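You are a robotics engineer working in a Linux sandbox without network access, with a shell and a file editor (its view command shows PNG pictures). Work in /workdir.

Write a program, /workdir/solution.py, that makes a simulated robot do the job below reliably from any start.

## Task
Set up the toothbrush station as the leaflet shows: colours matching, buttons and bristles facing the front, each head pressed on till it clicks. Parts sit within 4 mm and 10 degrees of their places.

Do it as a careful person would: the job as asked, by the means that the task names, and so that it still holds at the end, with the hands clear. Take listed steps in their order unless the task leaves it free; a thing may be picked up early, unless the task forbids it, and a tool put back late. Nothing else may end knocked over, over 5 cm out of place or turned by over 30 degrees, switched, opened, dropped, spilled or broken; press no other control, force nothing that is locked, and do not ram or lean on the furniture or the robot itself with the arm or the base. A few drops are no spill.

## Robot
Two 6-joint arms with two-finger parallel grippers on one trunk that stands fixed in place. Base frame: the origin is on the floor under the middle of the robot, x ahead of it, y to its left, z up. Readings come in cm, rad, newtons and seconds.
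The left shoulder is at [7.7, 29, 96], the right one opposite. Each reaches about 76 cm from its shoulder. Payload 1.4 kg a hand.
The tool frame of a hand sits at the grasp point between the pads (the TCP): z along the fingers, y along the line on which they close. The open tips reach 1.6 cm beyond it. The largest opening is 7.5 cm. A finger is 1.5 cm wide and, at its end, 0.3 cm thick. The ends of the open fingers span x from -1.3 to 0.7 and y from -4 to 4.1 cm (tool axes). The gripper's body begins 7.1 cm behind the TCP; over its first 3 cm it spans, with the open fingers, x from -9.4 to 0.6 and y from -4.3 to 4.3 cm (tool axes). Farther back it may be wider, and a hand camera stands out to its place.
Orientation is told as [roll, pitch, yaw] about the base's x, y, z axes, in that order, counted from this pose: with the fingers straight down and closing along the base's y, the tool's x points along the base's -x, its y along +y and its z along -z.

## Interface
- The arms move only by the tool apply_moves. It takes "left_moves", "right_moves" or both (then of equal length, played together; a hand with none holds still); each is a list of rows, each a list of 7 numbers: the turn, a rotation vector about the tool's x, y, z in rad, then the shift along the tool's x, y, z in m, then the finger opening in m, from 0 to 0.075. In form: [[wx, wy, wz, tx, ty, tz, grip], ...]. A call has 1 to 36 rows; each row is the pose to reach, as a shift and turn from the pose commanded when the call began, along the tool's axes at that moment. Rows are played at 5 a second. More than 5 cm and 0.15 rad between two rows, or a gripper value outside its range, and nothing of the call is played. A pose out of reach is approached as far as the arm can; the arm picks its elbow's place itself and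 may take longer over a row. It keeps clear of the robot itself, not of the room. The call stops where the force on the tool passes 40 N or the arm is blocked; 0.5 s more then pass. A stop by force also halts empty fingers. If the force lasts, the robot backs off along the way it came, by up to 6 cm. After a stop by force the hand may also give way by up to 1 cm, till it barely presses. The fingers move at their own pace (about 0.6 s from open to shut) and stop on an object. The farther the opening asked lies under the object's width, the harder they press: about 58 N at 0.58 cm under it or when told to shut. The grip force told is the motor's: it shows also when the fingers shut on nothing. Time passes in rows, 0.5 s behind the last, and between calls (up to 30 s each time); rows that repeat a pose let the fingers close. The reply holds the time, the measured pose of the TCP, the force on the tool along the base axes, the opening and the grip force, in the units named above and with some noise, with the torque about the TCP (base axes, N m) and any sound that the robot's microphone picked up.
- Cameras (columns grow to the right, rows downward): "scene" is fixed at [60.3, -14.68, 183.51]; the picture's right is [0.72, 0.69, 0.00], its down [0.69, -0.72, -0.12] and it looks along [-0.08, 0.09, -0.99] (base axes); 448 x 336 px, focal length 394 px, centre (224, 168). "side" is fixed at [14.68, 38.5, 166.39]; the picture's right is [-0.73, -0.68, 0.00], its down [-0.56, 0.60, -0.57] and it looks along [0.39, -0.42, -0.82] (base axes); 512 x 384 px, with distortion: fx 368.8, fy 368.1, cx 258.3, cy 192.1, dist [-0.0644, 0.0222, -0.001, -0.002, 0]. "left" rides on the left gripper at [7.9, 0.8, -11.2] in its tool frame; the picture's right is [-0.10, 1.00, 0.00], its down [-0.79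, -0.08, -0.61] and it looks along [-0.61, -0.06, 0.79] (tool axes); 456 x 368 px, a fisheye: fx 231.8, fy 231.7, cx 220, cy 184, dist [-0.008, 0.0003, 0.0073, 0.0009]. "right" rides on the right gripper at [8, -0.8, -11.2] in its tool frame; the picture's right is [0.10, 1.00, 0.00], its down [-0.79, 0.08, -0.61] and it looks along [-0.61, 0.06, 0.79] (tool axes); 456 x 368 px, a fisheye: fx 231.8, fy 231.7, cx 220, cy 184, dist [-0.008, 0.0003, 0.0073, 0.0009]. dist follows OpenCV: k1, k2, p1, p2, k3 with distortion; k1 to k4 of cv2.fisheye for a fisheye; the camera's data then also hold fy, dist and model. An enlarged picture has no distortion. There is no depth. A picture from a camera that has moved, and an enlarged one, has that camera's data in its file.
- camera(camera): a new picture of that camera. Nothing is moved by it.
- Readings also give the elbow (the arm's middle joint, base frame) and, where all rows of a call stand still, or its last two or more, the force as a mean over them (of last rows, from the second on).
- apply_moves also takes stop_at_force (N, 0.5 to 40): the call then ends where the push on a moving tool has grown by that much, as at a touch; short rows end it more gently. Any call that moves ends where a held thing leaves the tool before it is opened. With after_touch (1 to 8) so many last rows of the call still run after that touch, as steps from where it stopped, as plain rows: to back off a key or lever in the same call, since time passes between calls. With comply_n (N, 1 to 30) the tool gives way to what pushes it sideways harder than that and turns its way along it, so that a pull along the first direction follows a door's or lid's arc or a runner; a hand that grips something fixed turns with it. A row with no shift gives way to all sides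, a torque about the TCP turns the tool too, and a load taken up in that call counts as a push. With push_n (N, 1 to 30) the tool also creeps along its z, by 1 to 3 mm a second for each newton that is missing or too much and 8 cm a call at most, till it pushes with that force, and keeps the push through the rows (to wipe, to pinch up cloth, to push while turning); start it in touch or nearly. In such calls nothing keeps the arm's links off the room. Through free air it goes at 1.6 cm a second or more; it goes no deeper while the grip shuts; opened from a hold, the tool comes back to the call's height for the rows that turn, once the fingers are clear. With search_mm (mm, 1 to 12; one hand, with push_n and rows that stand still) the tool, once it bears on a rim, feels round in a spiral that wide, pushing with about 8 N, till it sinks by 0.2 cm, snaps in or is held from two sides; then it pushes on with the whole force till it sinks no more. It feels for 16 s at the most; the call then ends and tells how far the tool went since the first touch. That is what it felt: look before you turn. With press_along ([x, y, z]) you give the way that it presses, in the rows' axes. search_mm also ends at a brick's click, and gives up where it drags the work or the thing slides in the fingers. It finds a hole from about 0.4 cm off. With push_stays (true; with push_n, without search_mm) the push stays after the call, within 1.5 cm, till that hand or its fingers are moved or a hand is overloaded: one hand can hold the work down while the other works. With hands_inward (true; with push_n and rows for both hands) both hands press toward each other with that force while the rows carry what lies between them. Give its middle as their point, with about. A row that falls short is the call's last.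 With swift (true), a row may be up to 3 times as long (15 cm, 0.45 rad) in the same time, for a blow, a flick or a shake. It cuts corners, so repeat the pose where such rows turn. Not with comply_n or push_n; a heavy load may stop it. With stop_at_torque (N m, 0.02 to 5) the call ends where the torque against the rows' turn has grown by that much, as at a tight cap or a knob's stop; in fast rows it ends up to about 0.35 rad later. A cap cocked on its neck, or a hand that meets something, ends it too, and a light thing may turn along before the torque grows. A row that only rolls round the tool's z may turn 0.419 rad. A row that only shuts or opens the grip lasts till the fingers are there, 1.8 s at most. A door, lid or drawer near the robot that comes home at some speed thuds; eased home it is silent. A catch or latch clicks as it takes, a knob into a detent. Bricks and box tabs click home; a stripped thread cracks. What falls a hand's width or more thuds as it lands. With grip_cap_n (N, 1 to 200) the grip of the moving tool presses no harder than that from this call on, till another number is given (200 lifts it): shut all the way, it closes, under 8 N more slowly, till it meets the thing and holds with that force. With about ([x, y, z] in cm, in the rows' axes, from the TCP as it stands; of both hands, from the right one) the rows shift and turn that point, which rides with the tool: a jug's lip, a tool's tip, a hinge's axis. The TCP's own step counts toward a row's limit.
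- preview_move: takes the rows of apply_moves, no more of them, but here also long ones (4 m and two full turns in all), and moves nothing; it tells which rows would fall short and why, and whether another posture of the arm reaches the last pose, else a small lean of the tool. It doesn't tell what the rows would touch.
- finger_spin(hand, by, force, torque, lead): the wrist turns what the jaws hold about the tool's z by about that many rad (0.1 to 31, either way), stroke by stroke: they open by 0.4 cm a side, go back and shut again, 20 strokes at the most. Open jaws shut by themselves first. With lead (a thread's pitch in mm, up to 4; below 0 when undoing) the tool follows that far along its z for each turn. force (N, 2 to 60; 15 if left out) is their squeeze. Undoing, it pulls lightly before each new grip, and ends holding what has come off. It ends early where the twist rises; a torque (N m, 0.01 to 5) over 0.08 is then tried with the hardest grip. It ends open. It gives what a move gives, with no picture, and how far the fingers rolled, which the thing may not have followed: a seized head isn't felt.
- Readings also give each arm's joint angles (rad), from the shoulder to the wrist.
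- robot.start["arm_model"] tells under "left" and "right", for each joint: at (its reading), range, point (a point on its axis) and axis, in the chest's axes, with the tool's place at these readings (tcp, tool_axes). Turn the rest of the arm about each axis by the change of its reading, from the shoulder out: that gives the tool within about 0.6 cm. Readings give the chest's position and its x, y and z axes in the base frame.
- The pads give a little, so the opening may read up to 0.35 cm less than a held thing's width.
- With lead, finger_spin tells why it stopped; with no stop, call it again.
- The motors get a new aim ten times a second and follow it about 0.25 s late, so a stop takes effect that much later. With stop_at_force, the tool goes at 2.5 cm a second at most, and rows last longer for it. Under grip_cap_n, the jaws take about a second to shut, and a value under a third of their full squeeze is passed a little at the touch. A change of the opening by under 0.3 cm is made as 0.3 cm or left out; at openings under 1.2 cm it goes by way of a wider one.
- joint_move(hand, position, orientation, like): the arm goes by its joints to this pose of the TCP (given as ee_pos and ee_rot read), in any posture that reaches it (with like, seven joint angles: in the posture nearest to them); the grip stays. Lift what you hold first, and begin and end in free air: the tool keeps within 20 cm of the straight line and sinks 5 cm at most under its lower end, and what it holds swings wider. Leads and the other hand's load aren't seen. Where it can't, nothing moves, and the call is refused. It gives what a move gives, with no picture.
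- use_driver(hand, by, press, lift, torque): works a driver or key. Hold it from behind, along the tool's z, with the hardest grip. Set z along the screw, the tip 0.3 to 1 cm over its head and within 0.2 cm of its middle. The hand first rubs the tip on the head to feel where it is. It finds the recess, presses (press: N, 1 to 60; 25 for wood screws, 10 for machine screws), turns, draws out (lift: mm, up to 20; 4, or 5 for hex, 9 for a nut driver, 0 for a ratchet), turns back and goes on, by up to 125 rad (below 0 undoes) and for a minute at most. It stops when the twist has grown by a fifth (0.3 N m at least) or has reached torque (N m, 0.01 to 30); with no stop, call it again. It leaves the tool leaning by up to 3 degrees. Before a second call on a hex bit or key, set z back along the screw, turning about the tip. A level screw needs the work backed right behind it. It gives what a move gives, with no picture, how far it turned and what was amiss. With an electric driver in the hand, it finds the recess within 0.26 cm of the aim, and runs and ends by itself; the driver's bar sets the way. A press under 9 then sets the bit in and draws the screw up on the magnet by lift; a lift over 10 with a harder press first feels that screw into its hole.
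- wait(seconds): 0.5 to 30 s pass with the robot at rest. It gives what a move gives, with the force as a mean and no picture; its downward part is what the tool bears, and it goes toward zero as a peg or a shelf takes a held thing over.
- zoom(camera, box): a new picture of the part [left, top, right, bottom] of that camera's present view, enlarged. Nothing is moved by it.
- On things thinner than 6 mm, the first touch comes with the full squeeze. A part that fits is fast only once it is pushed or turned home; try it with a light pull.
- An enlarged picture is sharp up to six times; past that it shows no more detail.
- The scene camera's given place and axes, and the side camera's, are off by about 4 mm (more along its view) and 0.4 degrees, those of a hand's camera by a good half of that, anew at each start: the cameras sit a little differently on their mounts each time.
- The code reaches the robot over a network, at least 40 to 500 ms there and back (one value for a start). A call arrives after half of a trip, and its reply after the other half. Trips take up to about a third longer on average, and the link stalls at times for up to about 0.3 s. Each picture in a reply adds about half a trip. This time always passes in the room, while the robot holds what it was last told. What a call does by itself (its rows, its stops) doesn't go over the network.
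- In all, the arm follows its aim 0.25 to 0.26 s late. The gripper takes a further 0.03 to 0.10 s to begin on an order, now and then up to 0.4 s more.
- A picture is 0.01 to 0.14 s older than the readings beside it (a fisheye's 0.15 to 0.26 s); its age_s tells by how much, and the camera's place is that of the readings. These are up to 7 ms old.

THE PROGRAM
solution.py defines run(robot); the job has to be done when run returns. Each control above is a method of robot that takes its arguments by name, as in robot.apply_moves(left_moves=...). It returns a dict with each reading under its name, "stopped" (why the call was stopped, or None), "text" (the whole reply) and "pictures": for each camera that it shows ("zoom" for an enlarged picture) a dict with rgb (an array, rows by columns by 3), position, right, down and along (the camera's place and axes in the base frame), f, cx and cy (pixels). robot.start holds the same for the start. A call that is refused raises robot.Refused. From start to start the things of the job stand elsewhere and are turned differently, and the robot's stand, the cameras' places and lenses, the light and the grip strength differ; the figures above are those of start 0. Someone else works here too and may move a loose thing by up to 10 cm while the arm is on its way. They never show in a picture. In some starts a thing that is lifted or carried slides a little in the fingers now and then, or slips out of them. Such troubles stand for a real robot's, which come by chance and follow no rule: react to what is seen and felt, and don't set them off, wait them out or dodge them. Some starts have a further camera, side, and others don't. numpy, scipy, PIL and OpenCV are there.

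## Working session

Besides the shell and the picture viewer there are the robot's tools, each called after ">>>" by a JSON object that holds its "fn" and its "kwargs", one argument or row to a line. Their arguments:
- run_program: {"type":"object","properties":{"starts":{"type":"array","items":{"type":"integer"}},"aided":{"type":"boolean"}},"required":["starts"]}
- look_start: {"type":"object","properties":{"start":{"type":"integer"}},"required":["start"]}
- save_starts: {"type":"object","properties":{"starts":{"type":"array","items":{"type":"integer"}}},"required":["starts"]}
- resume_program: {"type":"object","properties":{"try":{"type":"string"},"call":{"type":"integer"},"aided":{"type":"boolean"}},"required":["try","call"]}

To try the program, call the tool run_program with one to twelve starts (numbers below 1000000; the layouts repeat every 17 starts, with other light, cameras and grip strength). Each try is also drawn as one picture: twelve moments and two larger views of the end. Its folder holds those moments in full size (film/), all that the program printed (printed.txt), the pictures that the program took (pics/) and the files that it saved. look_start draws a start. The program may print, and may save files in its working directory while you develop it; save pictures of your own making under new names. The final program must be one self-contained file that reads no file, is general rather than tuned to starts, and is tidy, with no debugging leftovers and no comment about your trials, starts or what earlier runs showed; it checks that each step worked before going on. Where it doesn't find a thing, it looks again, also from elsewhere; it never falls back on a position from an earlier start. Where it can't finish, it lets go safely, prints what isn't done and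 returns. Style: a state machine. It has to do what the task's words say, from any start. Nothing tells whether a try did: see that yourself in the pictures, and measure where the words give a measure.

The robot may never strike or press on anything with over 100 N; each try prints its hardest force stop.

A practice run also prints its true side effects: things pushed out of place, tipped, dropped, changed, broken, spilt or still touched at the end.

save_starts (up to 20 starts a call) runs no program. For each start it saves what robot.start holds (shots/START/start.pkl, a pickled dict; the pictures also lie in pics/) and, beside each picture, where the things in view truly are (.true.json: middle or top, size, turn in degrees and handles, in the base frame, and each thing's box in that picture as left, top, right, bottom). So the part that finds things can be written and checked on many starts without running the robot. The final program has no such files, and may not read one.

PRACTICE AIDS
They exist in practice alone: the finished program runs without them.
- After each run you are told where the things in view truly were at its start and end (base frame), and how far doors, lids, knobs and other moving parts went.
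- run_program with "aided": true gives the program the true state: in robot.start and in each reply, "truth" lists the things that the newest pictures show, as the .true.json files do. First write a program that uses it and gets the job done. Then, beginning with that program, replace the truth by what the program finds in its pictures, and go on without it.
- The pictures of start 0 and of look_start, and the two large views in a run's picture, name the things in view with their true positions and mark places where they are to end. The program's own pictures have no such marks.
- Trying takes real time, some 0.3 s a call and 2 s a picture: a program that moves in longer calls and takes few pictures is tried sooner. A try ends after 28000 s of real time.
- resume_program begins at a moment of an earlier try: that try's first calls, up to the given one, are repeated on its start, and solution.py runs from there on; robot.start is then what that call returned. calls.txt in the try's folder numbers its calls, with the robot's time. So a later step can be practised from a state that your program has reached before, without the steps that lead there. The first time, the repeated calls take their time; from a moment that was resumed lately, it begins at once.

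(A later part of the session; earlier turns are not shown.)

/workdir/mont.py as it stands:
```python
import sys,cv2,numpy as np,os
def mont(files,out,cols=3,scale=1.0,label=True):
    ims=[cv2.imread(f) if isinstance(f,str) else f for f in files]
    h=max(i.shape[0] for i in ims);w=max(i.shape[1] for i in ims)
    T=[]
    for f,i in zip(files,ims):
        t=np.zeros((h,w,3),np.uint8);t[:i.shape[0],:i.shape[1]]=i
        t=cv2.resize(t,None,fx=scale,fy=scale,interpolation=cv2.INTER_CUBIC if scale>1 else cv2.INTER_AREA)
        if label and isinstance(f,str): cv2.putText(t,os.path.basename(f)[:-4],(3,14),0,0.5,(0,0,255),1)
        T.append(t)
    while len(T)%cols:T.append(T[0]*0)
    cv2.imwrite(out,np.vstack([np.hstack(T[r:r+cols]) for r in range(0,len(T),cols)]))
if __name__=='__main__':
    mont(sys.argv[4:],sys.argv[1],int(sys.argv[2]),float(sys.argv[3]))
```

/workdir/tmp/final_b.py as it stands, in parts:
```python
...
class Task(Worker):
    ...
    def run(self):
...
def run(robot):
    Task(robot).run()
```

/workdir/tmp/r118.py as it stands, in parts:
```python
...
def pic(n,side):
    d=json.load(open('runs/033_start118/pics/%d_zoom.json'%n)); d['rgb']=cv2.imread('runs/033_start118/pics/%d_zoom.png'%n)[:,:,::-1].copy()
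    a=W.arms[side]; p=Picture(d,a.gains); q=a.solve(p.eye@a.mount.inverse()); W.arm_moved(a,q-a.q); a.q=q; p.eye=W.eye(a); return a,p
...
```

```bash
cd /workdir && cat src/p8_scout.py
```

```text
# ------------------------------------------------------------------ scouting

# Views that take in the table: the point looked at (from the station, y toward the arm's own
# side) and the way the camera looks.
ROUND = [((0, 8), (0.6, -0.3, -0.7)), ((0, 24), (0.3, 0.1, -0.9)), ((0, 16), (0.4, -0.7, -0.6)),
         ((-12, 22), (0.2, -0.3, -0.9)), ((6, 24), (0.8, 0.2, -0.6))]
OUTSKIRTS = [((10, 6), (0.3, -0.6, -0.8)), ((-12, 46), (0.1, 0.5, -0.9)), ((10, 46), (0.5, 0.4, -0.8))]
HEADROOM = 12.0
VOXEL = 0.6


class Scout(Rig):
    """Finds the station, the board, the leaflet and the parts."""

    def __init__(self, robot):
        super().__init__(robot)
        self.album, self.spots, self.mirages = [], None, {}
        self.rng = np.random.default_rng(0)
        lowest = min(arm.hand().p[2] for arm in self.arms.values())
        self.world.put(Body("table", "table", []), None, Pose((lowest - 15) * EZ), spread(0, 0))

    def field(self, arm):
        """Points that span the useful part of a hand camera's view."""
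        return self.world.eye(arm).out(np.transpose(combinations((-16, 16), (-15, 3), (15,))))

    def sight_fingers(self, arm):
        """Learns how a camera sits on its hand from where it shows the fingers."""
        fingers = Body("fingers", "fingers", fingers_shape(arm.opening))
        picture = self.look(arm, arm.hand().out(np.transpose(combinations((-3, 1), (-5, 5), (-1, 2.5)))))
        self.world.put(fingers, arm.side, Pose(), spread(0.03, 0.1))
        match = self.world.measure(picture, arm, "fingers")
        self.world.forget("fingers")
        return match.clear

    # ---- the station

    def station_guesses(self, picture):
        """Poses and socket colours of the station: wherever three coloured rims lie in a row."""
        blobs = [[cv2.minAreaRect(outline)[:2] + (colour,) for outline in cv2.findContours(
            np.uint8(picture.match(colour) > 0.5), cv2.RETR_EXTERNAL, cv2.CHAIN_APPROX_NONE)[0]
            if len(outline) >= 20] for colour in COLOURS]
        eye = picture.eye.p
        for triple in itertools.product(*blobs):
            pixels, sizes, colours = zip(*triple)
            at = picture.on_level(pixels, eye[2] - 1)
            order = np.argsort(-at[:, 1])
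            at = eye + (at[order] - eye) * norm(SOCKETS[0] - SOCKETS[2]) / max(norm(at[order[0]] - at[order[2]]), 1e-6)
            widths = np.max(sizes, 1)[order] * picture.eye.into(at)[:, 2] / picture.f
            if norm(at[1] - at.mean(0)) < 0.5 and (abs(widths - 3.8) < 1.3).all():
                R = yawed(heading(at[0] - at[2]) - 90)
                yield Pose(at.mean(0) - R @ SOCKETS[1], R), [colours[k] for k in order]

    def sight_station(self, arm, picture):
        """Measures the station where it is expected, or else wherever the picture shows it."""
        world = self.world
        known = "station" in world.bodies
        if known and world.doubt("station", arm.side, world.middle("station")) < 0.8:
            if self.measure(arm, picture, ["station"])[0].ok:
                return True
        guesses = [(Body("station", "station", station_shape(colours), colours), pose)
                   for pose, colours in self.station_guesses(picture)][:6]
        former = world.bodies.pop("station") if known and not world.parts() else None
        matches = [world.match(picture, body, pose, spread(0.6, 4)) for body, pose in guesses]
        if former:
            world.bodies["station"] = former
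        good = [k for k, match in enumerate(matches) if match.clear]
        if not good:
            return False
        best = max(good, key=lambda k: matches[k].merit)
        if not known:
            self.set_up(*guesses[best])
        elif norm(matches[best].middle.p - world.middle("station")) > 1 + 4 * world.doubt(
                "station", arm.side, world.middle("station")):
            world.loosen("station", spread([8, 8, 0], [0, 0, 20]))
        world.absorb(picture, arm, "station", matches[best])
        self.measure(arm, picture, ["board"])
        return True

    def set_up(self, station, pose):
        """Begins the world with the station, and the board and the table under it."""
        world, rise = self.world, (STATION_HEIGHT + BOARD_HEIGHT) * EZ
        world.put(world.bodies["table"], None, Pose(pose.p * EZ - rise), spread([0, 0, 4], 0.03))
        world.put(station, "table", Pose(square_to(pose.p, EZ) + rise, pose.R),
                  spread([5, 5, 0.02], [0.05, 0.05, 8]))
        world.put(Body("board", "board", board_shape()), "station", Pose(-STATION_HEIGHT * EZ),
                  spread([1.5, 1.5, 0.01], [0.02, 0.02, 3]))
        world.hand_over("board", "table")
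        station.sure = world.bodies["board"].sure = True
        self.planner.widen(pose.out([(0, side * (BOARD_HALF[1] + 4), 0) for side in (-1, 1)]))

    def find_station(self):
        """Has each arm look over the table, from one high place after another, till it sees the station."""
        for arm in self.arms.values():
            self.park(self.planner.other(arm))
            for pitch, yaw, y in ((25, -10, 14), (40, -25, 22), (45, 0, 10), (30, 20, 16)):
                self.travel(arm, arm.solve(Pose([36, arm.sign * y, 104], aim(pitch, arm.sign * yaw))))
                if self.sight_fingers(arm) & self.sight_station(arm, self.look(arm, self.field(arm))):
                    break
        return "station" in self.world.bodies

    # ---- pictures of the table

    def photograph(self, arm, target, way, distance=32):
        """Adds a wide and a narrow picture of a place, taken looking this way, to the album."""
        other, way = self.planner.other(arm), unit(way)
        self.park(other)
        if self.view(arm, star(target, 1), distance, lambda ways: 3 * norm(ways - way), list(self.world.bodies),
                     self.level() + HEADROOM):
            for points in (self.field(arm), star(target, 15)):
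                picture = self.look(arm, points)
                self.sight_station(arm, picture)
                uncovered = self.uncovered(picture, self.arms.values(), list(self.world.bodies))
                self.album.append(Photo(picture, arm, uncovered))

    def go_round(self, views, jitter=0.0):
        """Fills the album with these views of the table, on either side."""
        self.album = []
        for arm in reversed(self.arms.values()):
            for (x, y), way in views:
                target = self.world.pose("station").out([x, arm.sign * y, -STATION_HEIGHT])
                self.photograph(arm, target + self.rng.normal(size=3) * (25, 25, 0) * jitter,
                                np.multiply(way, (1, arm.sign, 1)) + self.rng.normal(size=3) * jitter)

    def go_about(self, place, jitter):
        """Fills the album with views of one place."""
        self.album = []
        place = np.r_[place[:2], self.level()]
        for arm in reversed(self.arms_by(place)):
            for way in ((0.3, -0.6, -0.8), (0.6, 0.3, -0.8)):
                self.photograph(arm, place, np.multiply(way, (1, arm.sign, 1)) + self.rng.normal(size=3) * jitter)

    def uncovered(self, picture, arms, but, height=0.0):
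        """A mask of the pixels in which neither these arms nor known things hide what is this high over the table."""
        u, v = np.meshgrid(*[(np.arange(76) + 0.5) * size / 76 - 0.5 for size in picture.size])
        way = picture.rays(np.c_[u.ravel(), v.ravel()])
        ends = picture.eye.p + along((picture.eye.p[2] - self.level() - height) / np.maximum(-way[:, 2], 0.2), way)
        covered = self.world.hidden(ends, picture.eye.p, but, arms).reshape(u.shape)
        return cv2.resize(np.float32(~ndimage.binary_dilation(covered)), tuple(picture.size))

    def likeness(self, colour, wary=False):
        """A function that tells how well points have this colour wherever the album shows them, or else
        that they lack it. A wary one ignores the pale fixtures, and takes nothing unseen to lack it."""
        layers = []
        for photo in self.album:
            photo.eye = photo.arm.frames(photo.q)[0] @ photo.arm.eye_in_hand()
            shown = photo.uncovered * self.uncovered(photo, [], ["board"] + ["station", "leaflet"] * (not wary))
            if wary:
                shown *= self.uncovered(photo, [], [], BOARD_HEIGHT + 0.1)
            shown[[0, -1]] = shown[:, [0, -1]] = 0
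            weight = shown * np.float32(np.sqrt(photo.f / 300))
            layers.append((photo, np.dstack([weight * photo.maps[colour] / 255, weight])))

        def judge(points, lack=False):
            flat = points.reshape(-1, 3)
            rows = np.float32(np.pad(flat, ((0, -len(flat) % 500), (0, 0)))).reshape(-1, 500, 3)
            total = sum(photo.sample(layer, photo.quick_pixels(rows)) for photo, layer in layers)
            share = (total[..., 0] + 0.5 * (wary and lack)) / (total[..., 1] + 0.5)
            return (1 - share if lack else share).ravel()[:len(flat)].reshape(points.shape[:-1])
        return judge

    # ---- the room

    def map_table(self):
        """Finds the leaflet, the spots where a part can be put down, and how wide the table is."""
        world, wood, board = self.world, self.likeness("wood"), self.world.pose("board")
        x, y, yaw = combinations(np.arange(11, 36, 0.7), np.arange(-35, 36, 1.0), np.arange(-30, 31, 2.0))
        tried = board @ Pose(np.c_[x, y, 0 * x - BOARD_HEIGHT], yawed(yaw))
        before = [(-0.8, y, 0) for y in range(-20, 21, 8)] + [(1.5, y, 0) for y in (-22.5, 22.5)]
        behind = [(0.8, y, 0) for y in range(-20, 21, 8)] + [(1.5, y, 0) for y in (-20, 20)]
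        score = wood(tried.out(before)).mean(1) - wood(tried.out(behind)).mean(1)
        if score.max() > 0.4:
            pose = world.pose("table").inverse() @ tried[score.argmax()] @ Pose(R=LEAFLET_LEAN)
            world.put(Body("leaflet", "leaflet", leaflet_shape()), "table", pose, spread(0, 0))
        x, y = np.meshgrid(np.arange(-40, 15, 1.5), np.arange(-60, 61, 1.5))
        on_board = (abs(x) < BOARD_HALF[0]) & (abs(y) < BOARD_HALF[1])
        by_board = (abs(x) < BOARD_HALF[0] + 2) & (abs(y) < BOARD_HALF[1] + 2)
        points = board.out(np.dstack([x, y, np.where(on_board, 0, -BOARD_HEIGHT)]))
        firm = ndimage.binary_fill_holes(by_board | (wood(points) > 0.3))
        self.spots = board.into(points[ndimage.binary_erosion(firm, np.ones((11, 11))) | on_board])
        self.planner.widen(points[ndimage.binary_erosion(firm, np.ones((7, 5))) | on_board])

    def free_spots(self):
        return self.world.pose("board").out(self.spots)

    # ---- parts

    def spot(self, body, on_fixtures=False):
        """Puts a part where the album shows it best, as a guess, if it shows it at all. A pale part
        is not sought on the pale fixtures unless that is asked for."""
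        world = self.world
        judge = self.likeness("cream", not on_fixtures) if body.colour == "pale" else self.likeness(body.colour)
        right, left = self.planner.sides
        grid = np.stack(np.meshgrid(np.arange(17, 85, VOXEL), np.arange(right - RIM, left + RIM, VOXEL),
                                    self.level() + np.arange(0.5, 8, 0.9), indexing="ij"), -1)
        filled, span = judge(grid), int((WIDTH[body.kind] + 4) / VOXEL)
        lumps = np.maximum(filled - ndimage.uniform_filter(filled, (span, span, 1)) - 0.15, 0).ravel() ** 3
        if lumps.sum() == 0:
            return
        seeds = grid.reshape(-1, 3)[self.rng.choice(len(lumps), 5000, p=lumps / lumps.sum())]
        fits = [self.fit_lump(body, judge, seeds, tilt) for tilt in (0, 90, None)]
        rarity = {"ring": (0, 0.22, 0.22), "handle": (0, 0, 0.1)}.get(body.kind, (0, 0, 0.04))
        best = int(np.argmax(np.subtract([score for score, _ in fits], rarity)))
        score, pose = fits[best]
        if score < 0.18:
            return
        pose, bearing = self.right_way_up(body, pose @ Pose(-body.middle)), heading(pose.axis)
        cov = spread(0.3, 0) + spread(0, [(3, 3, 8)[best], 3, 3], yawed(bearing + 90))
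        cov += spread(0, [0, 0, 60 * (body.kind in FACED)], pose.R)
        body.sure = False
        world.put(body, "table", world.pose("table").inverse() @ pose, cov)

    def fit_lump(self, body, judge, seeds, tilt):
        """The pose of a part's middle, near one of the seeds and at this tilt (None: at any), in
        which its colour best fills it and ends with it. Returns the score and that pose."""
        inner, outer = (np.vstack(points) - body.middle for points in
                        zip(*[part.probes(body.colour) for part in body.shape if isinstance(part, Lathe)]))
        outer = outer[shape_distance(body, outer + body.middle) > 0.5]
        angles = self.rng.uniform(0, (360, 180, 360), seeds.shape)
        angles[:, 1] = angles[:, 1] if tilt is None else tilt
        offsets = turned(self.attitude(angles), inner[self.rng.integers(len(inner), size=len(seeds))])
        state = np.c_[seeds - offsets, angles]
        for count, shift in ((150, 0.6), (80, 0.4), (40, 0.25), (20, 0.15), (1, 0)):
            poses = Pose(state[:, :3], self.attitude(state[:, 3:]))
            inside = poses.out(inner)
            score = judge(inside).mean(1) + 0.8 * (judge(poses.out(outer), lack=True).mean(1) - 1)
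            score -= 0.2 * ramp(inside[..., 2].min(1) - self.level(), 5.5, 7) + self.on_liner(poses.p)
            score -= (self.planner.room_gaps(inside[:, ::3], 0, ["board"]) < -0.3).mean(1)
            if tilt is None:
                upper = outer[::2, 2] * poses.axis[:, 2:] > 0
                support = np.where(upper, self.planner.room_gaps(poses.out(outer[::2]), 0), FAR).min(1)
                score -= 0.15 * ramp(support, 0.5, 2)
            for mirage in self.mirages.get(body.name, ()):
                score -= (norm(poses.p - mirage.p) < 2) * np.where(abs(poses.axis @ mirage.axis) > 0.93, 0.3, 0.06)
            best = np.argsort(-score)[:count]
            state = np.repeat(state[best], 12, 0)
            steps = self.rng.normal(size=state.shape) * shift * (1, 1, 1, 12, 12 * (tilt is None), 40)
            steps[::12] = 0
            state += steps
        return score.max(), poses[best[0]]

    def on_liner(self, points):
        """Which points lie on a socket's liner, which has the colour of a handle and a ring."""
        apart = self.world.pose("station").into(points)[..., None, :] - np.array(SOCKETS)
        return ((norm(apart[..., :2]) < 2.2) & (apart[..., 2] < 1.2)).any(-1)

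    @staticmethod
    def attitude(angles):
        """Rotations from (bearing, tilt, spin about the own axis), in degrees."""
        return yawed(angles[:, 0]) @ turn(along(np.radians(angles[:, 1]), EY)) @ yawed(angles[:, 2])

    def right_way_up(self, body, pose):
        """Of a part with two like ends, the top is the upper one; or, if it lies, the one away from the board."""
        away = np.sign(self.world.pose("board").into(pose.out(body.middle))[0]) * self.world.pose("board").R[:, 0]
        alike = body.kind in ("ring", "timer")
        return pose @ body.flip() if alike and pose.axis @ (EZ + 0.5 * away) < 0 else pose

    def examine(self, name, views=3):
        """Looks at a part closely, from several sides if need be. It is sure once it was seen
        clearly, and is known well enough to be taken or judged. Returns whether it was there."""
        world, body = self.world, self.world.bodies[name]
        arms = self.arms_by(world.middle(name))
        ways, seen, missed, body.lead = [], 0, 0, 0.0
        for arm in [arms[0]] + ([arms[0], arms[1]] * views)[:views - 1]:
            pose = world.pose(name)
            face = pose.R[:, 0] if body.kind in FACED else unit(EX - EZ)

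            def cost_of_way(way):
                return (5 * (way[:, 2] + 0.95 - 0.25 * abs(pose.axis[2])) ** 2 - 0.5 * way @ face
                        + (way @ pose.axis) ** 2 + sum(3 * ramp(angle_between(way, old), 60, 0) for old in ways))
            self.park(self.planner.other(arm))
            if not self.view(arm, pose.out(body.skin[::7]), 22, cost_of_way, [name, body.parent, "station", "board"],
                             self.level() + HEADROOM):
                continue
            ways.append(world.middle(name) - world.eye(arm).p)
            match, = self.see(arm, [name], 2.5)
            seen, missed = seen + (match.clear if body.loose else match.ok), missed + match.absent
            body.sure = seen > missed
            if self.known(body) if body.sure else missed > seen + (not body.loose):
                break
        body.sure = seen > missed and self.plausible(body)
        return body.sure

    def plausible(self, body):
        """A part lies neither below its seat, nor on a liner, nor within another thing."""
        if not body.loose:
            return self.world.carried(body.name) or body.local.p[2] > SEAT_HEIGHT.get(body.kind, -WELL_DEPTH) - 0.35
        middle = self.world.middle(body.name)[None]
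        return not (self.on_liner(middle) | (self.planner.room_gaps(middle, 0, [body.name]) < -0.2))[0]

    def known(self, body):
        doubts = self.world.turn_doubt(body.name)
        return (self.world.doubt(body.name, "station", self.world.middle(body.name)) < 0.25
                and doubts[:2].max() < 3 and (body.kind not in FACED or doubts[2] < 3) and not self.world.vague(body))
```

```bash
cd /workdir && P=runs/041_start161/pics; ls $P | grep 'zoom.png' | sed 's/_zoom.png//' | sort -n | awk '$1>520 && $1<740' | tr '\n' ' '; python3 mont.py tmp/m.png 8 0.42 $(ls $P | grep 'zoom.png' | sed 's/_zoom.png//' | sort -n | awk -v P=$P '$1>560 && $1<740 {print P"/"$1"_zoom.png"}')
```

```text
521 522 525 526 529 533 534 538 539 543 544 547 548 552 555 560 564 567 571 575 576 579 580 583 584 587 588 591 592 595 596 599 600 603 604 609 610 613 614 617 618 621 622 625 626 629 630 633 634 637 638 643 646 650 653 656 657 661 662 666 667 670 671 674 677 680 684 691 694 698 702 713 716 720 721 724 725 729 730 733 734 737 
```

View /workdir/tmp/m.png

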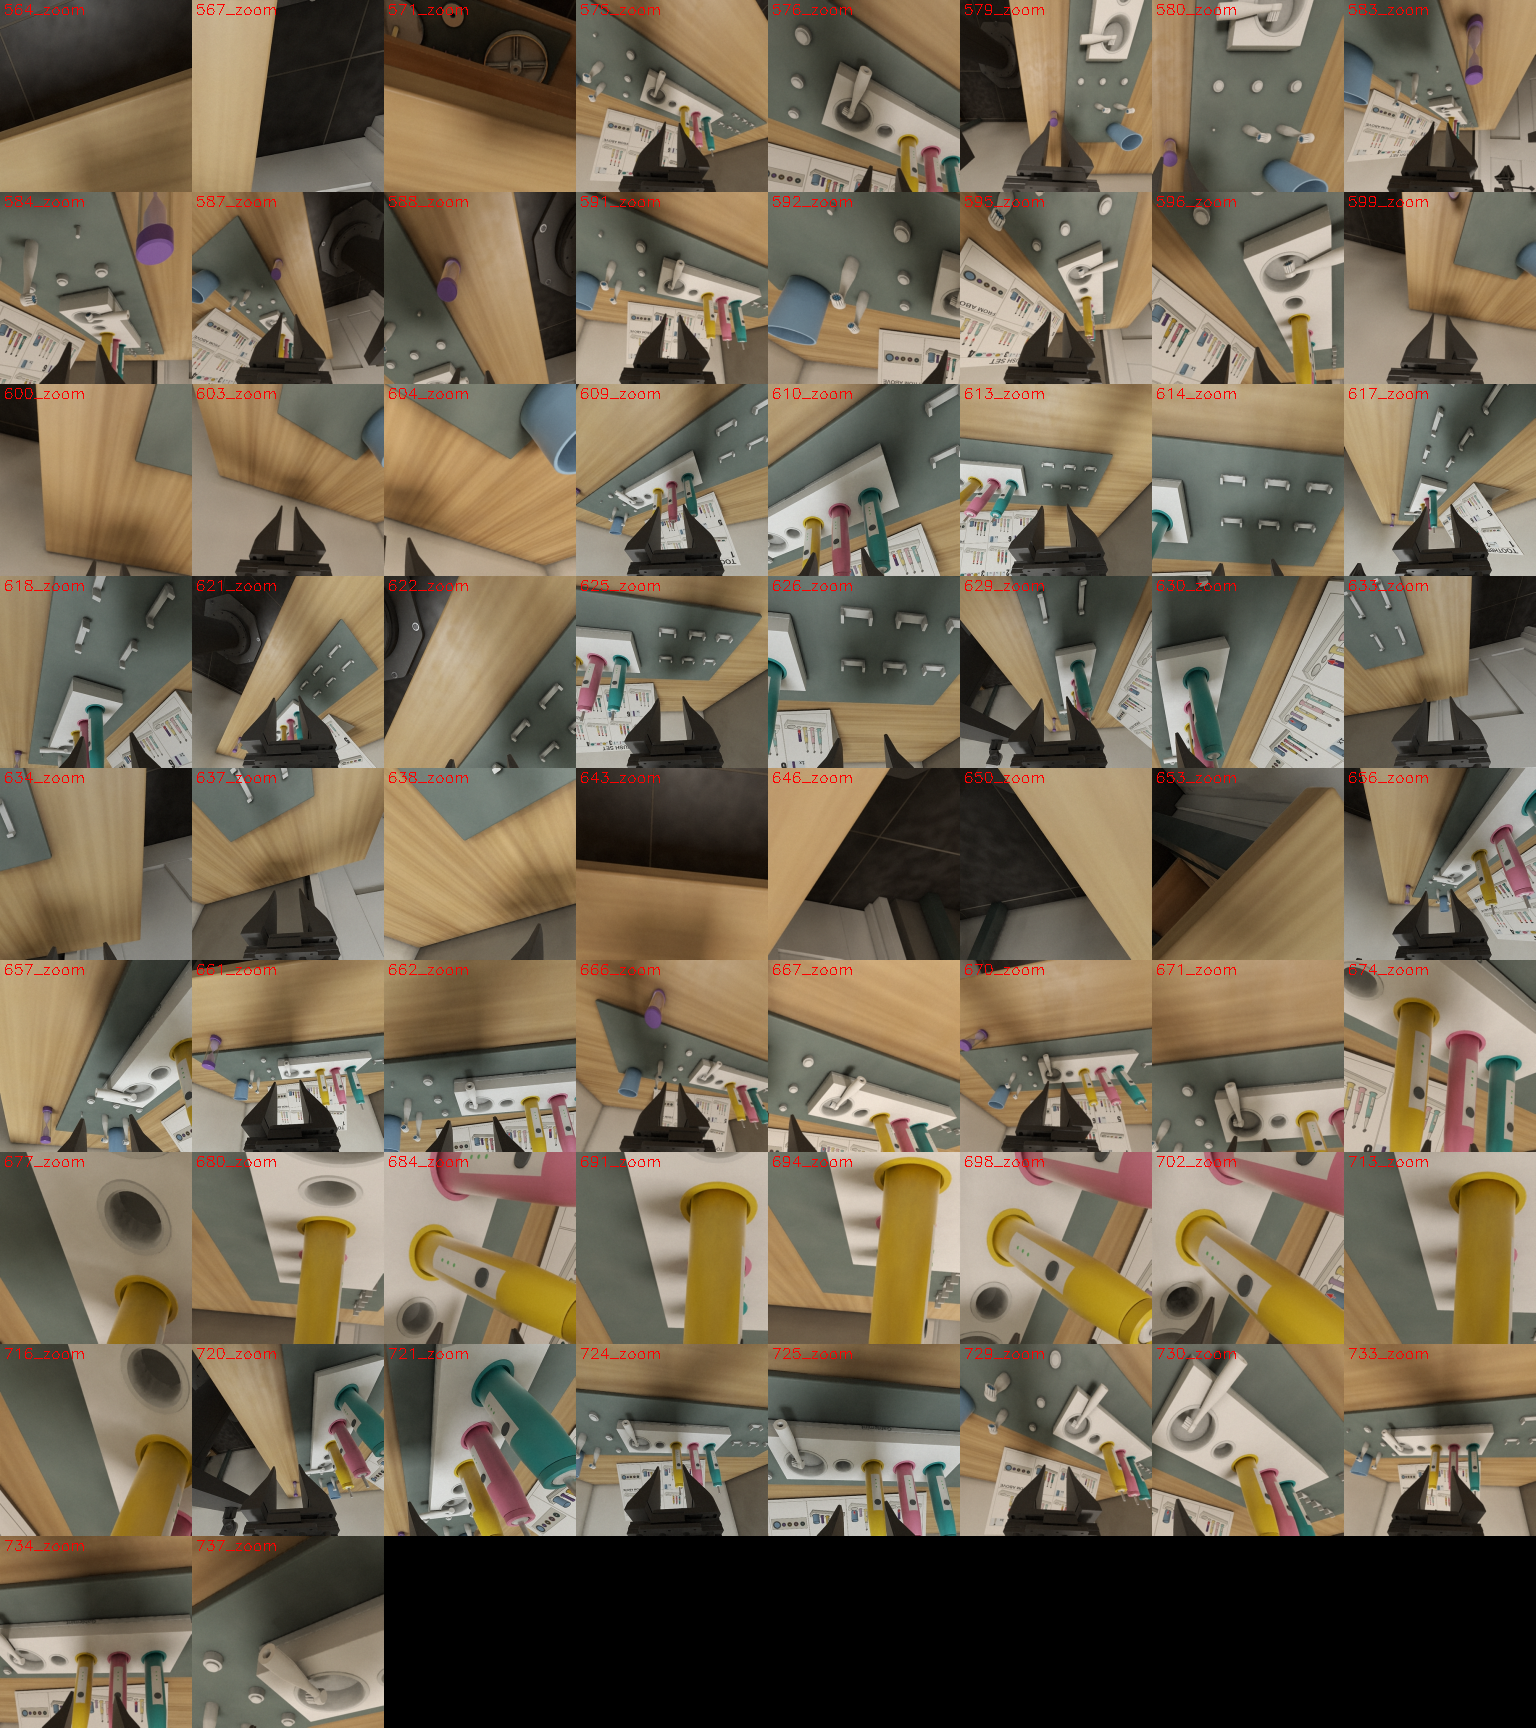

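```bash
cd /workdir && P=runs/041_start161/pics; python3 - <<'EOF'
import glob,subprocess
P='runs/041_start161/pics'
ns=sorted(int(f.split('/')[-1].split('_')[0]) for f in glob.glob(P+'/*_zoom.png'))
s=set(ns)
single=[n for n in ns if n>500 and n-1 not in s and n+1 not in s]
print(single)
subprocess.run(['python3','mont.py','tmp/m.png','8','0.42']+[P+'/%03d_zoom.png'%n for n in single if not 560<n<717])
EOF
```

```text
[502, 529, 552, 555, 560, 564, 567, 571, 643, 646, 650, 653, 674, 677, 680, 684, 691, 694, 698, 702, 713, 716, 737, 759, 762, 833, 836, 840, 862, 865, 935, 938, 941, 944, 966, 969, 1039, 1042, 1046, 1049, 1071]
```

View /workdir/tmp/m.png

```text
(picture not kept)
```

```bash
cd /workdir && cat dev.py; cat al.py; cat x5.py | head -60
```

```text
import pickle,time,traceback
np.set_printoptions(precision=2,suppress=True,linewidth=250)
LOG=open('log.txt','w'); STATE={'call':0,'pic':0,'truth':None,'t0':time.time(),'data':None,'M':{}}
def say(*a): print(*a,file=LOG,flush=True)
def short(n):
    w=n.split(); return w[0]+'-'+w[3][0] if len(w)>3 else w[0][0]+'H' if len(w)==2 else n
class Tap:
    def __init__(s,r): s.r=r; s.start=r.start; s.Refused=r.Refused
    def __getattr__(s,k):
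        def f(**kw):
            r=getattr(s.r,k)(**kw); STATE['call']+=1; STATE['reply']=r
            if 'truth' in r and r.get('pictures'): STATE['truth']=r['truth']
            if k=='zoom': STATE['data']=r['pictures']['zoom']
            if k in('apply_moves','wait'):
                h='left' if 'left_moves' in kw else 'right'; rows=kw.get(h+'_moves',[[0]*7])
                extra={a:b for a,b in r.items() if not a.startswith(('left_','right_','chest','stopped in')) and 'allow a turn' not in a and a not in('t','text','pictures','stopped','truth')}
                say('  #%d t%.0f %s n%d d%.2f g%.2f'%(STATE['call'],r['t'],h[0],len(rows),100*norm(np.array(rows[-1][3:6])),100*rows[-1][6]),{a:b for a,b in kw.items() if 'moves' not in a} or '',np.array(r[h+'_ee_pos']),'F',np.array(r[h+'_force']),'op',r[h+'_opening'],r[h+'_grasp_force'],('STOP '+r['stopped'][:75]) if r['stopped'] else '',extra or '',('TEXT '+r['text'][-200:].replace('\n',' | ')) if 'click' in r['text'] or 'thud' in r['text'] else '')
            return r
        return f
def snapshot(W):
    return dict(arms={h:(a.q.copy(),a.errors.copy(),a.opening) for h,a in W.arms.items()},cov=W.cov.astype(np.float32),slots=dict(W.slots),bodies=[(b.name,b.kind,b.colour,b.parent,b.local.p.copy(),b.local.R.copy(),b.sure) for b in W.bodies.values()])
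_mi=Match.__init__
def _m_init(s,middle=None,information=None,pull=None,edges=(),good=(),blended=(),whole=1,surprise=0.0,marking=0.0):
    _mi(s,middle,information,pull,edges,good,blended,whole,surprise,marking); s.marking=marking; k=np.logical_or(good,np.logical_not(blended))
    s.edges,s.good,s.surprise=(edges[k],good[k],surprise) if len(edges) else ((),(),0)
Match.__init__=_m_init
TN={'handle':'toothbrush handle','ring':'name ring','head':'brush head','timer':'sand timer','beaker':'rinsing beaker'}
def versus(W,n):
    T=STATE['truth']; b=W.bodies.get(n)
    if not T or b is None or b.kind not in TN: return ''
    T=T['things'] if isinstance(T,dict) else T
    for t in T:
        if t['name']=='toothbrush station': STATE['st']=np.array(t['centre'])+(0,0,1.5)
    c=[t for t in T if t['name']==TN[b.kind]]
    if 'st' not in STATE or not c: return ''
    m=W.pose('station').into(W.middle(n))+STATE['st']; t=min(c,key=lambda t:norm(np.array(t['centre'])-m)); P=W.pose('station').inverse()@W.pose(n)
    return 'T%s yaw %.0f/%.0f tilt %.0f/%.0f'%(np.round(10*(m-t['centre'])).astype(int),heading(P.R[:,0]),wrapped(t['yaw']+90),angle_between(P.axis,EZ),t['tilt'])
_wm=World.measure
def _measure(self,picture,arm,name,*a,**k):
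    e=self.eye(arm); m=_wm(self,picture,arm,name,*a,**k); name=='fingers' and say('fingers',arm.side,'%.2f/%.1f/%d'%(m.quality,m.surprise,len(m.edges)),(arm.eye_in_hand()@arm.mount.inverse()).p); e2=picture.eye; picture.eye=e
    if len(m.edges): m.px=picture.project(m.edges.place)
    picture.eye=e2; STATE['M'][name]=m; return m
World.measure=_measure
_look=Rig.look
def _l(self,arm,points):
    p=_look(self,arm,points); STATE['pic']+=1; p.number=STATE['pic']
    d={k:v for k,v in STATE['data'].items() if k!='rgb'}
    pickle.dump((arm.side,STATE['call'],d,snapshot(self.world),STATE['truth']),open('s%03d.pkl'%p.number,'wb')); cv2.imwrite('s%03d.png'%p.number,STATE['data']['rgb'][:,:,::-1])
    return p
Rig.look=_l
_rm=Rig.measure
def _m(self,arm,p,names,*a,**k):
    W=self.world; before=arm.hand(); mid={n:W.middle(n)-W.pose('station').p for n in names if n in W.bodies and 'station' in W.bodies}
    STATE['M']=M={}; out=_rm(self,arm,p,names,*a,**k); d=before.to(arm.hand())
    say('v%03d #%d'%(p.number,STATE['call']),arm.side[0],'f%d'%p.f,'hand %.2f %.2f'%(norm(d[:3]),np.degrees(norm(d[3:]))),' '.join('%s%s:%.2f/%.0f/%d'%('*'*(n in names),short(n),m.quality,m.surprise,len(m.edges)) for n,m in M.items() if len(m.edges) or n in names),' '.join('%s d%s %s'%(short(n),np.round(10*(W.middle(n)-W.pose('station').p-c),1),versus(W,n)) for n,c in mid.items() if n in W.bodies and n not in('station','board')))
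    im=cv2.resize(np.uint8(np.clip(p.rgb[:,:,::-1]*255,0,255)),None,fx=1.5,fy=1.5,interpolation=cv2.INTER_CUBIC)
    for m in M.values():
        for u,g in zip(getattr(m,'px',()),m.good):
            cv2.circle(im,tuple(np.round(((u+.5)*1.5-.5)*16).astype(int)),16,((0,255,0) if m.ok else (255,255,0)) if g else (0,0,255),-1,cv2.LINE_AA,4)
    cv2.imwrite('v%03d.jpg'%p.number,im); return out
Rig.measure=_m
_send=Rig.send; FORCES=[]
def _s(self,arm,rows,**how):
    cmd=arm.solve(arm.chain(arm.told)[0]@rows[-1]); _send(self,arm,rows,**how); r=STATE['reply']; h=arm.side
    FORCES.append((STATE['call'],h,cmd,arm.q.copy(),r[h+'_force'],r.get(h+'_mean force'),r[h+'_torque'],r['stopped'])); return r
Rig.send=_s
def _wrap(name):
    f=getattr(Task,name)
    def g(self):
        say('== %s'%name.upper(),'#%d'%STATE['call'],short(self.job.name) if self.job and name not in('choose','plan','finish') else '','cpu%.0f real%.0f'%(time.process_time(),time.time()-STATE['t0'])) if name!='choose' else 0
        try: r=f(self)
        except Setback as e: say('!!!! SETBACK',e); raise
        W=self.world; j=self.job
        if name=='plan' and r is State.FETCH:
            G=self.grasp; say('   plan',short(j.name),self.arm.side,'h%.1f p%.0f y%.0f'%(G.p[2],np.degrees(np.arctan2(norm(G.axis[:2]),-G.axis[2])),heading(G.R[:,1])-90),self.stopover and (self.stopover.p,self.stopover.axis))
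        if name in('survey','search'):
            for b in W.parts():
                if name=='survey' or b is j.part: say('   ',short(b.name),b.sure,W.middle(b.name),W.pose(b.name).axis,W.pose(b.name).R[:,0])
        if name=='survey':
            for n in('table','station','board','leaflet'):
                if n in W.bodies: say('   ',n,W.pose(n).p,heading(W.pose(n).R[:,1])-90)
        if name in('align','insert','press','release') and j.name in W.bodies: say('   misfit',np.array(self.misfit(j)),10*self.offset(j.part,self.goal(j)),'doubt %.2f'%(10*W.doubt(j.name,j.base,W.pose(j.name).p)),self.sounds,j.part.sure)
        if name=='fetch': say('   held',(j.part.local.inverse()).p,'planned',self.grasp.p,np.degrees(self.grasp.to(j.part.local.inverse())[3:]))
        if name=='review':
            say('   ',short(j.name),self.done(j),j.name in W.bodies and (np.array(self.misfit(j)),self.yaws(j)))
        return r
    setattr(Task,name,g)
for _st in State:
    if _st is not State.END: _wrap(_st.name.lower())
_nudge=Worker.nudge
def _n(self,arm,hand,**how):
    r=_nudge(self,arm,hand,**how); b=self.planner.load(arm)
    if b: say('      off',10*(self.world.pose(b.name).p-(hand@b.local).p),'rot',np.degrees(hand.to(arm.hand())[3:]))
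    return r
Worker.nudge=_n
_run=run
def run(robot):
    pickle.dump(dict(robot.start),open('start.pkl','wb'))
    try: _run(Tap(robot))
    except Exception: say(traceback.format_exc()); raise
    finally: pickle.dump(FORCES,open('forces.pkl','wb')); say('real',time.time()-STATE['t0'],'cpu',time.process_time())
# rebuild the albums of searches after a loss, and spot again
from pl1 import *
import time,os
def albums(d):
    L=open(d+'/log.txt').read().split('\n'); out=[]; cur=None; seen=False
    for i,l in enumerate(L):
        if l.startswith('== '):
            if cur and cur['v']: out.append(cur)
            cur=dict(name=l.split()[3],v=[],i=i) if l.startswith('== SEARCH') else None
        m=re.match(r'v(\d+) #\d+ \w f(\d+)',l)
        if cur and m and int(m.group(2))<220: cur['v']+=[int(m.group(1)),int(m.group(1))+1]
    for c in out:
        f=next((m for m in L[c['i']:] if m.startswith('    '+c['name']+' True')),None)
        c['true']=f and np.array(re.search(r'\[([^\]]*)\]',f).group(1).split(),float)
    return out
def rebuild(run,vs):
    T=state(run,vs[-1]); y=T.world.pose('station').p[1]; T.planner.sides=[y-57,y+57]
    for n in vs:
        S,a,p=task_of(run,n); ph=Photo(p,a,S.uncovered(p,S.arms.values(),list(S.world.bodies))); ph.arm=T.arms[a.side]; T.album.append(ph)
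    return T
def one(a):
    run,c=a; T=rebuild(run,c['v']); job=[j for j in T.jobs if short(j.name)==c['name']][0]; T.world.forget(job.name)
    fl=T.fit_lump; sc=[]
    def f(*a): r=fl(*a); sc.append(r[0]); return r
    T.fit_lump=f; T.spot(job.part); ok=job.name in T.world.bodies; m=T.world.middle(job.name) if ok else None
    return '%s %s n%d %s at %s err %s'%(run,c['name'],len(c['v']),np.array(sc),m,'%.1f'%norm(m-c['true']) if ok and c['true'] is not None else c['true'])
if __name__=='__main__':
    from multiprocessing import Pool
    todo=[]
    for r in sys.argv[1:]:
        for d in sorted(glob.glob('runs/%03d_start*'%int(r))): todo+=[('%s:%s'%(r,d.split('start')[-1]),c) for c in albums(d) if os.environ.get("ONLY","") in c["name"]]
    with Pool(2) as p:
        for s in p.imap(one,todo): print(s,flush=True)
MOST_SETBACKS=14
```

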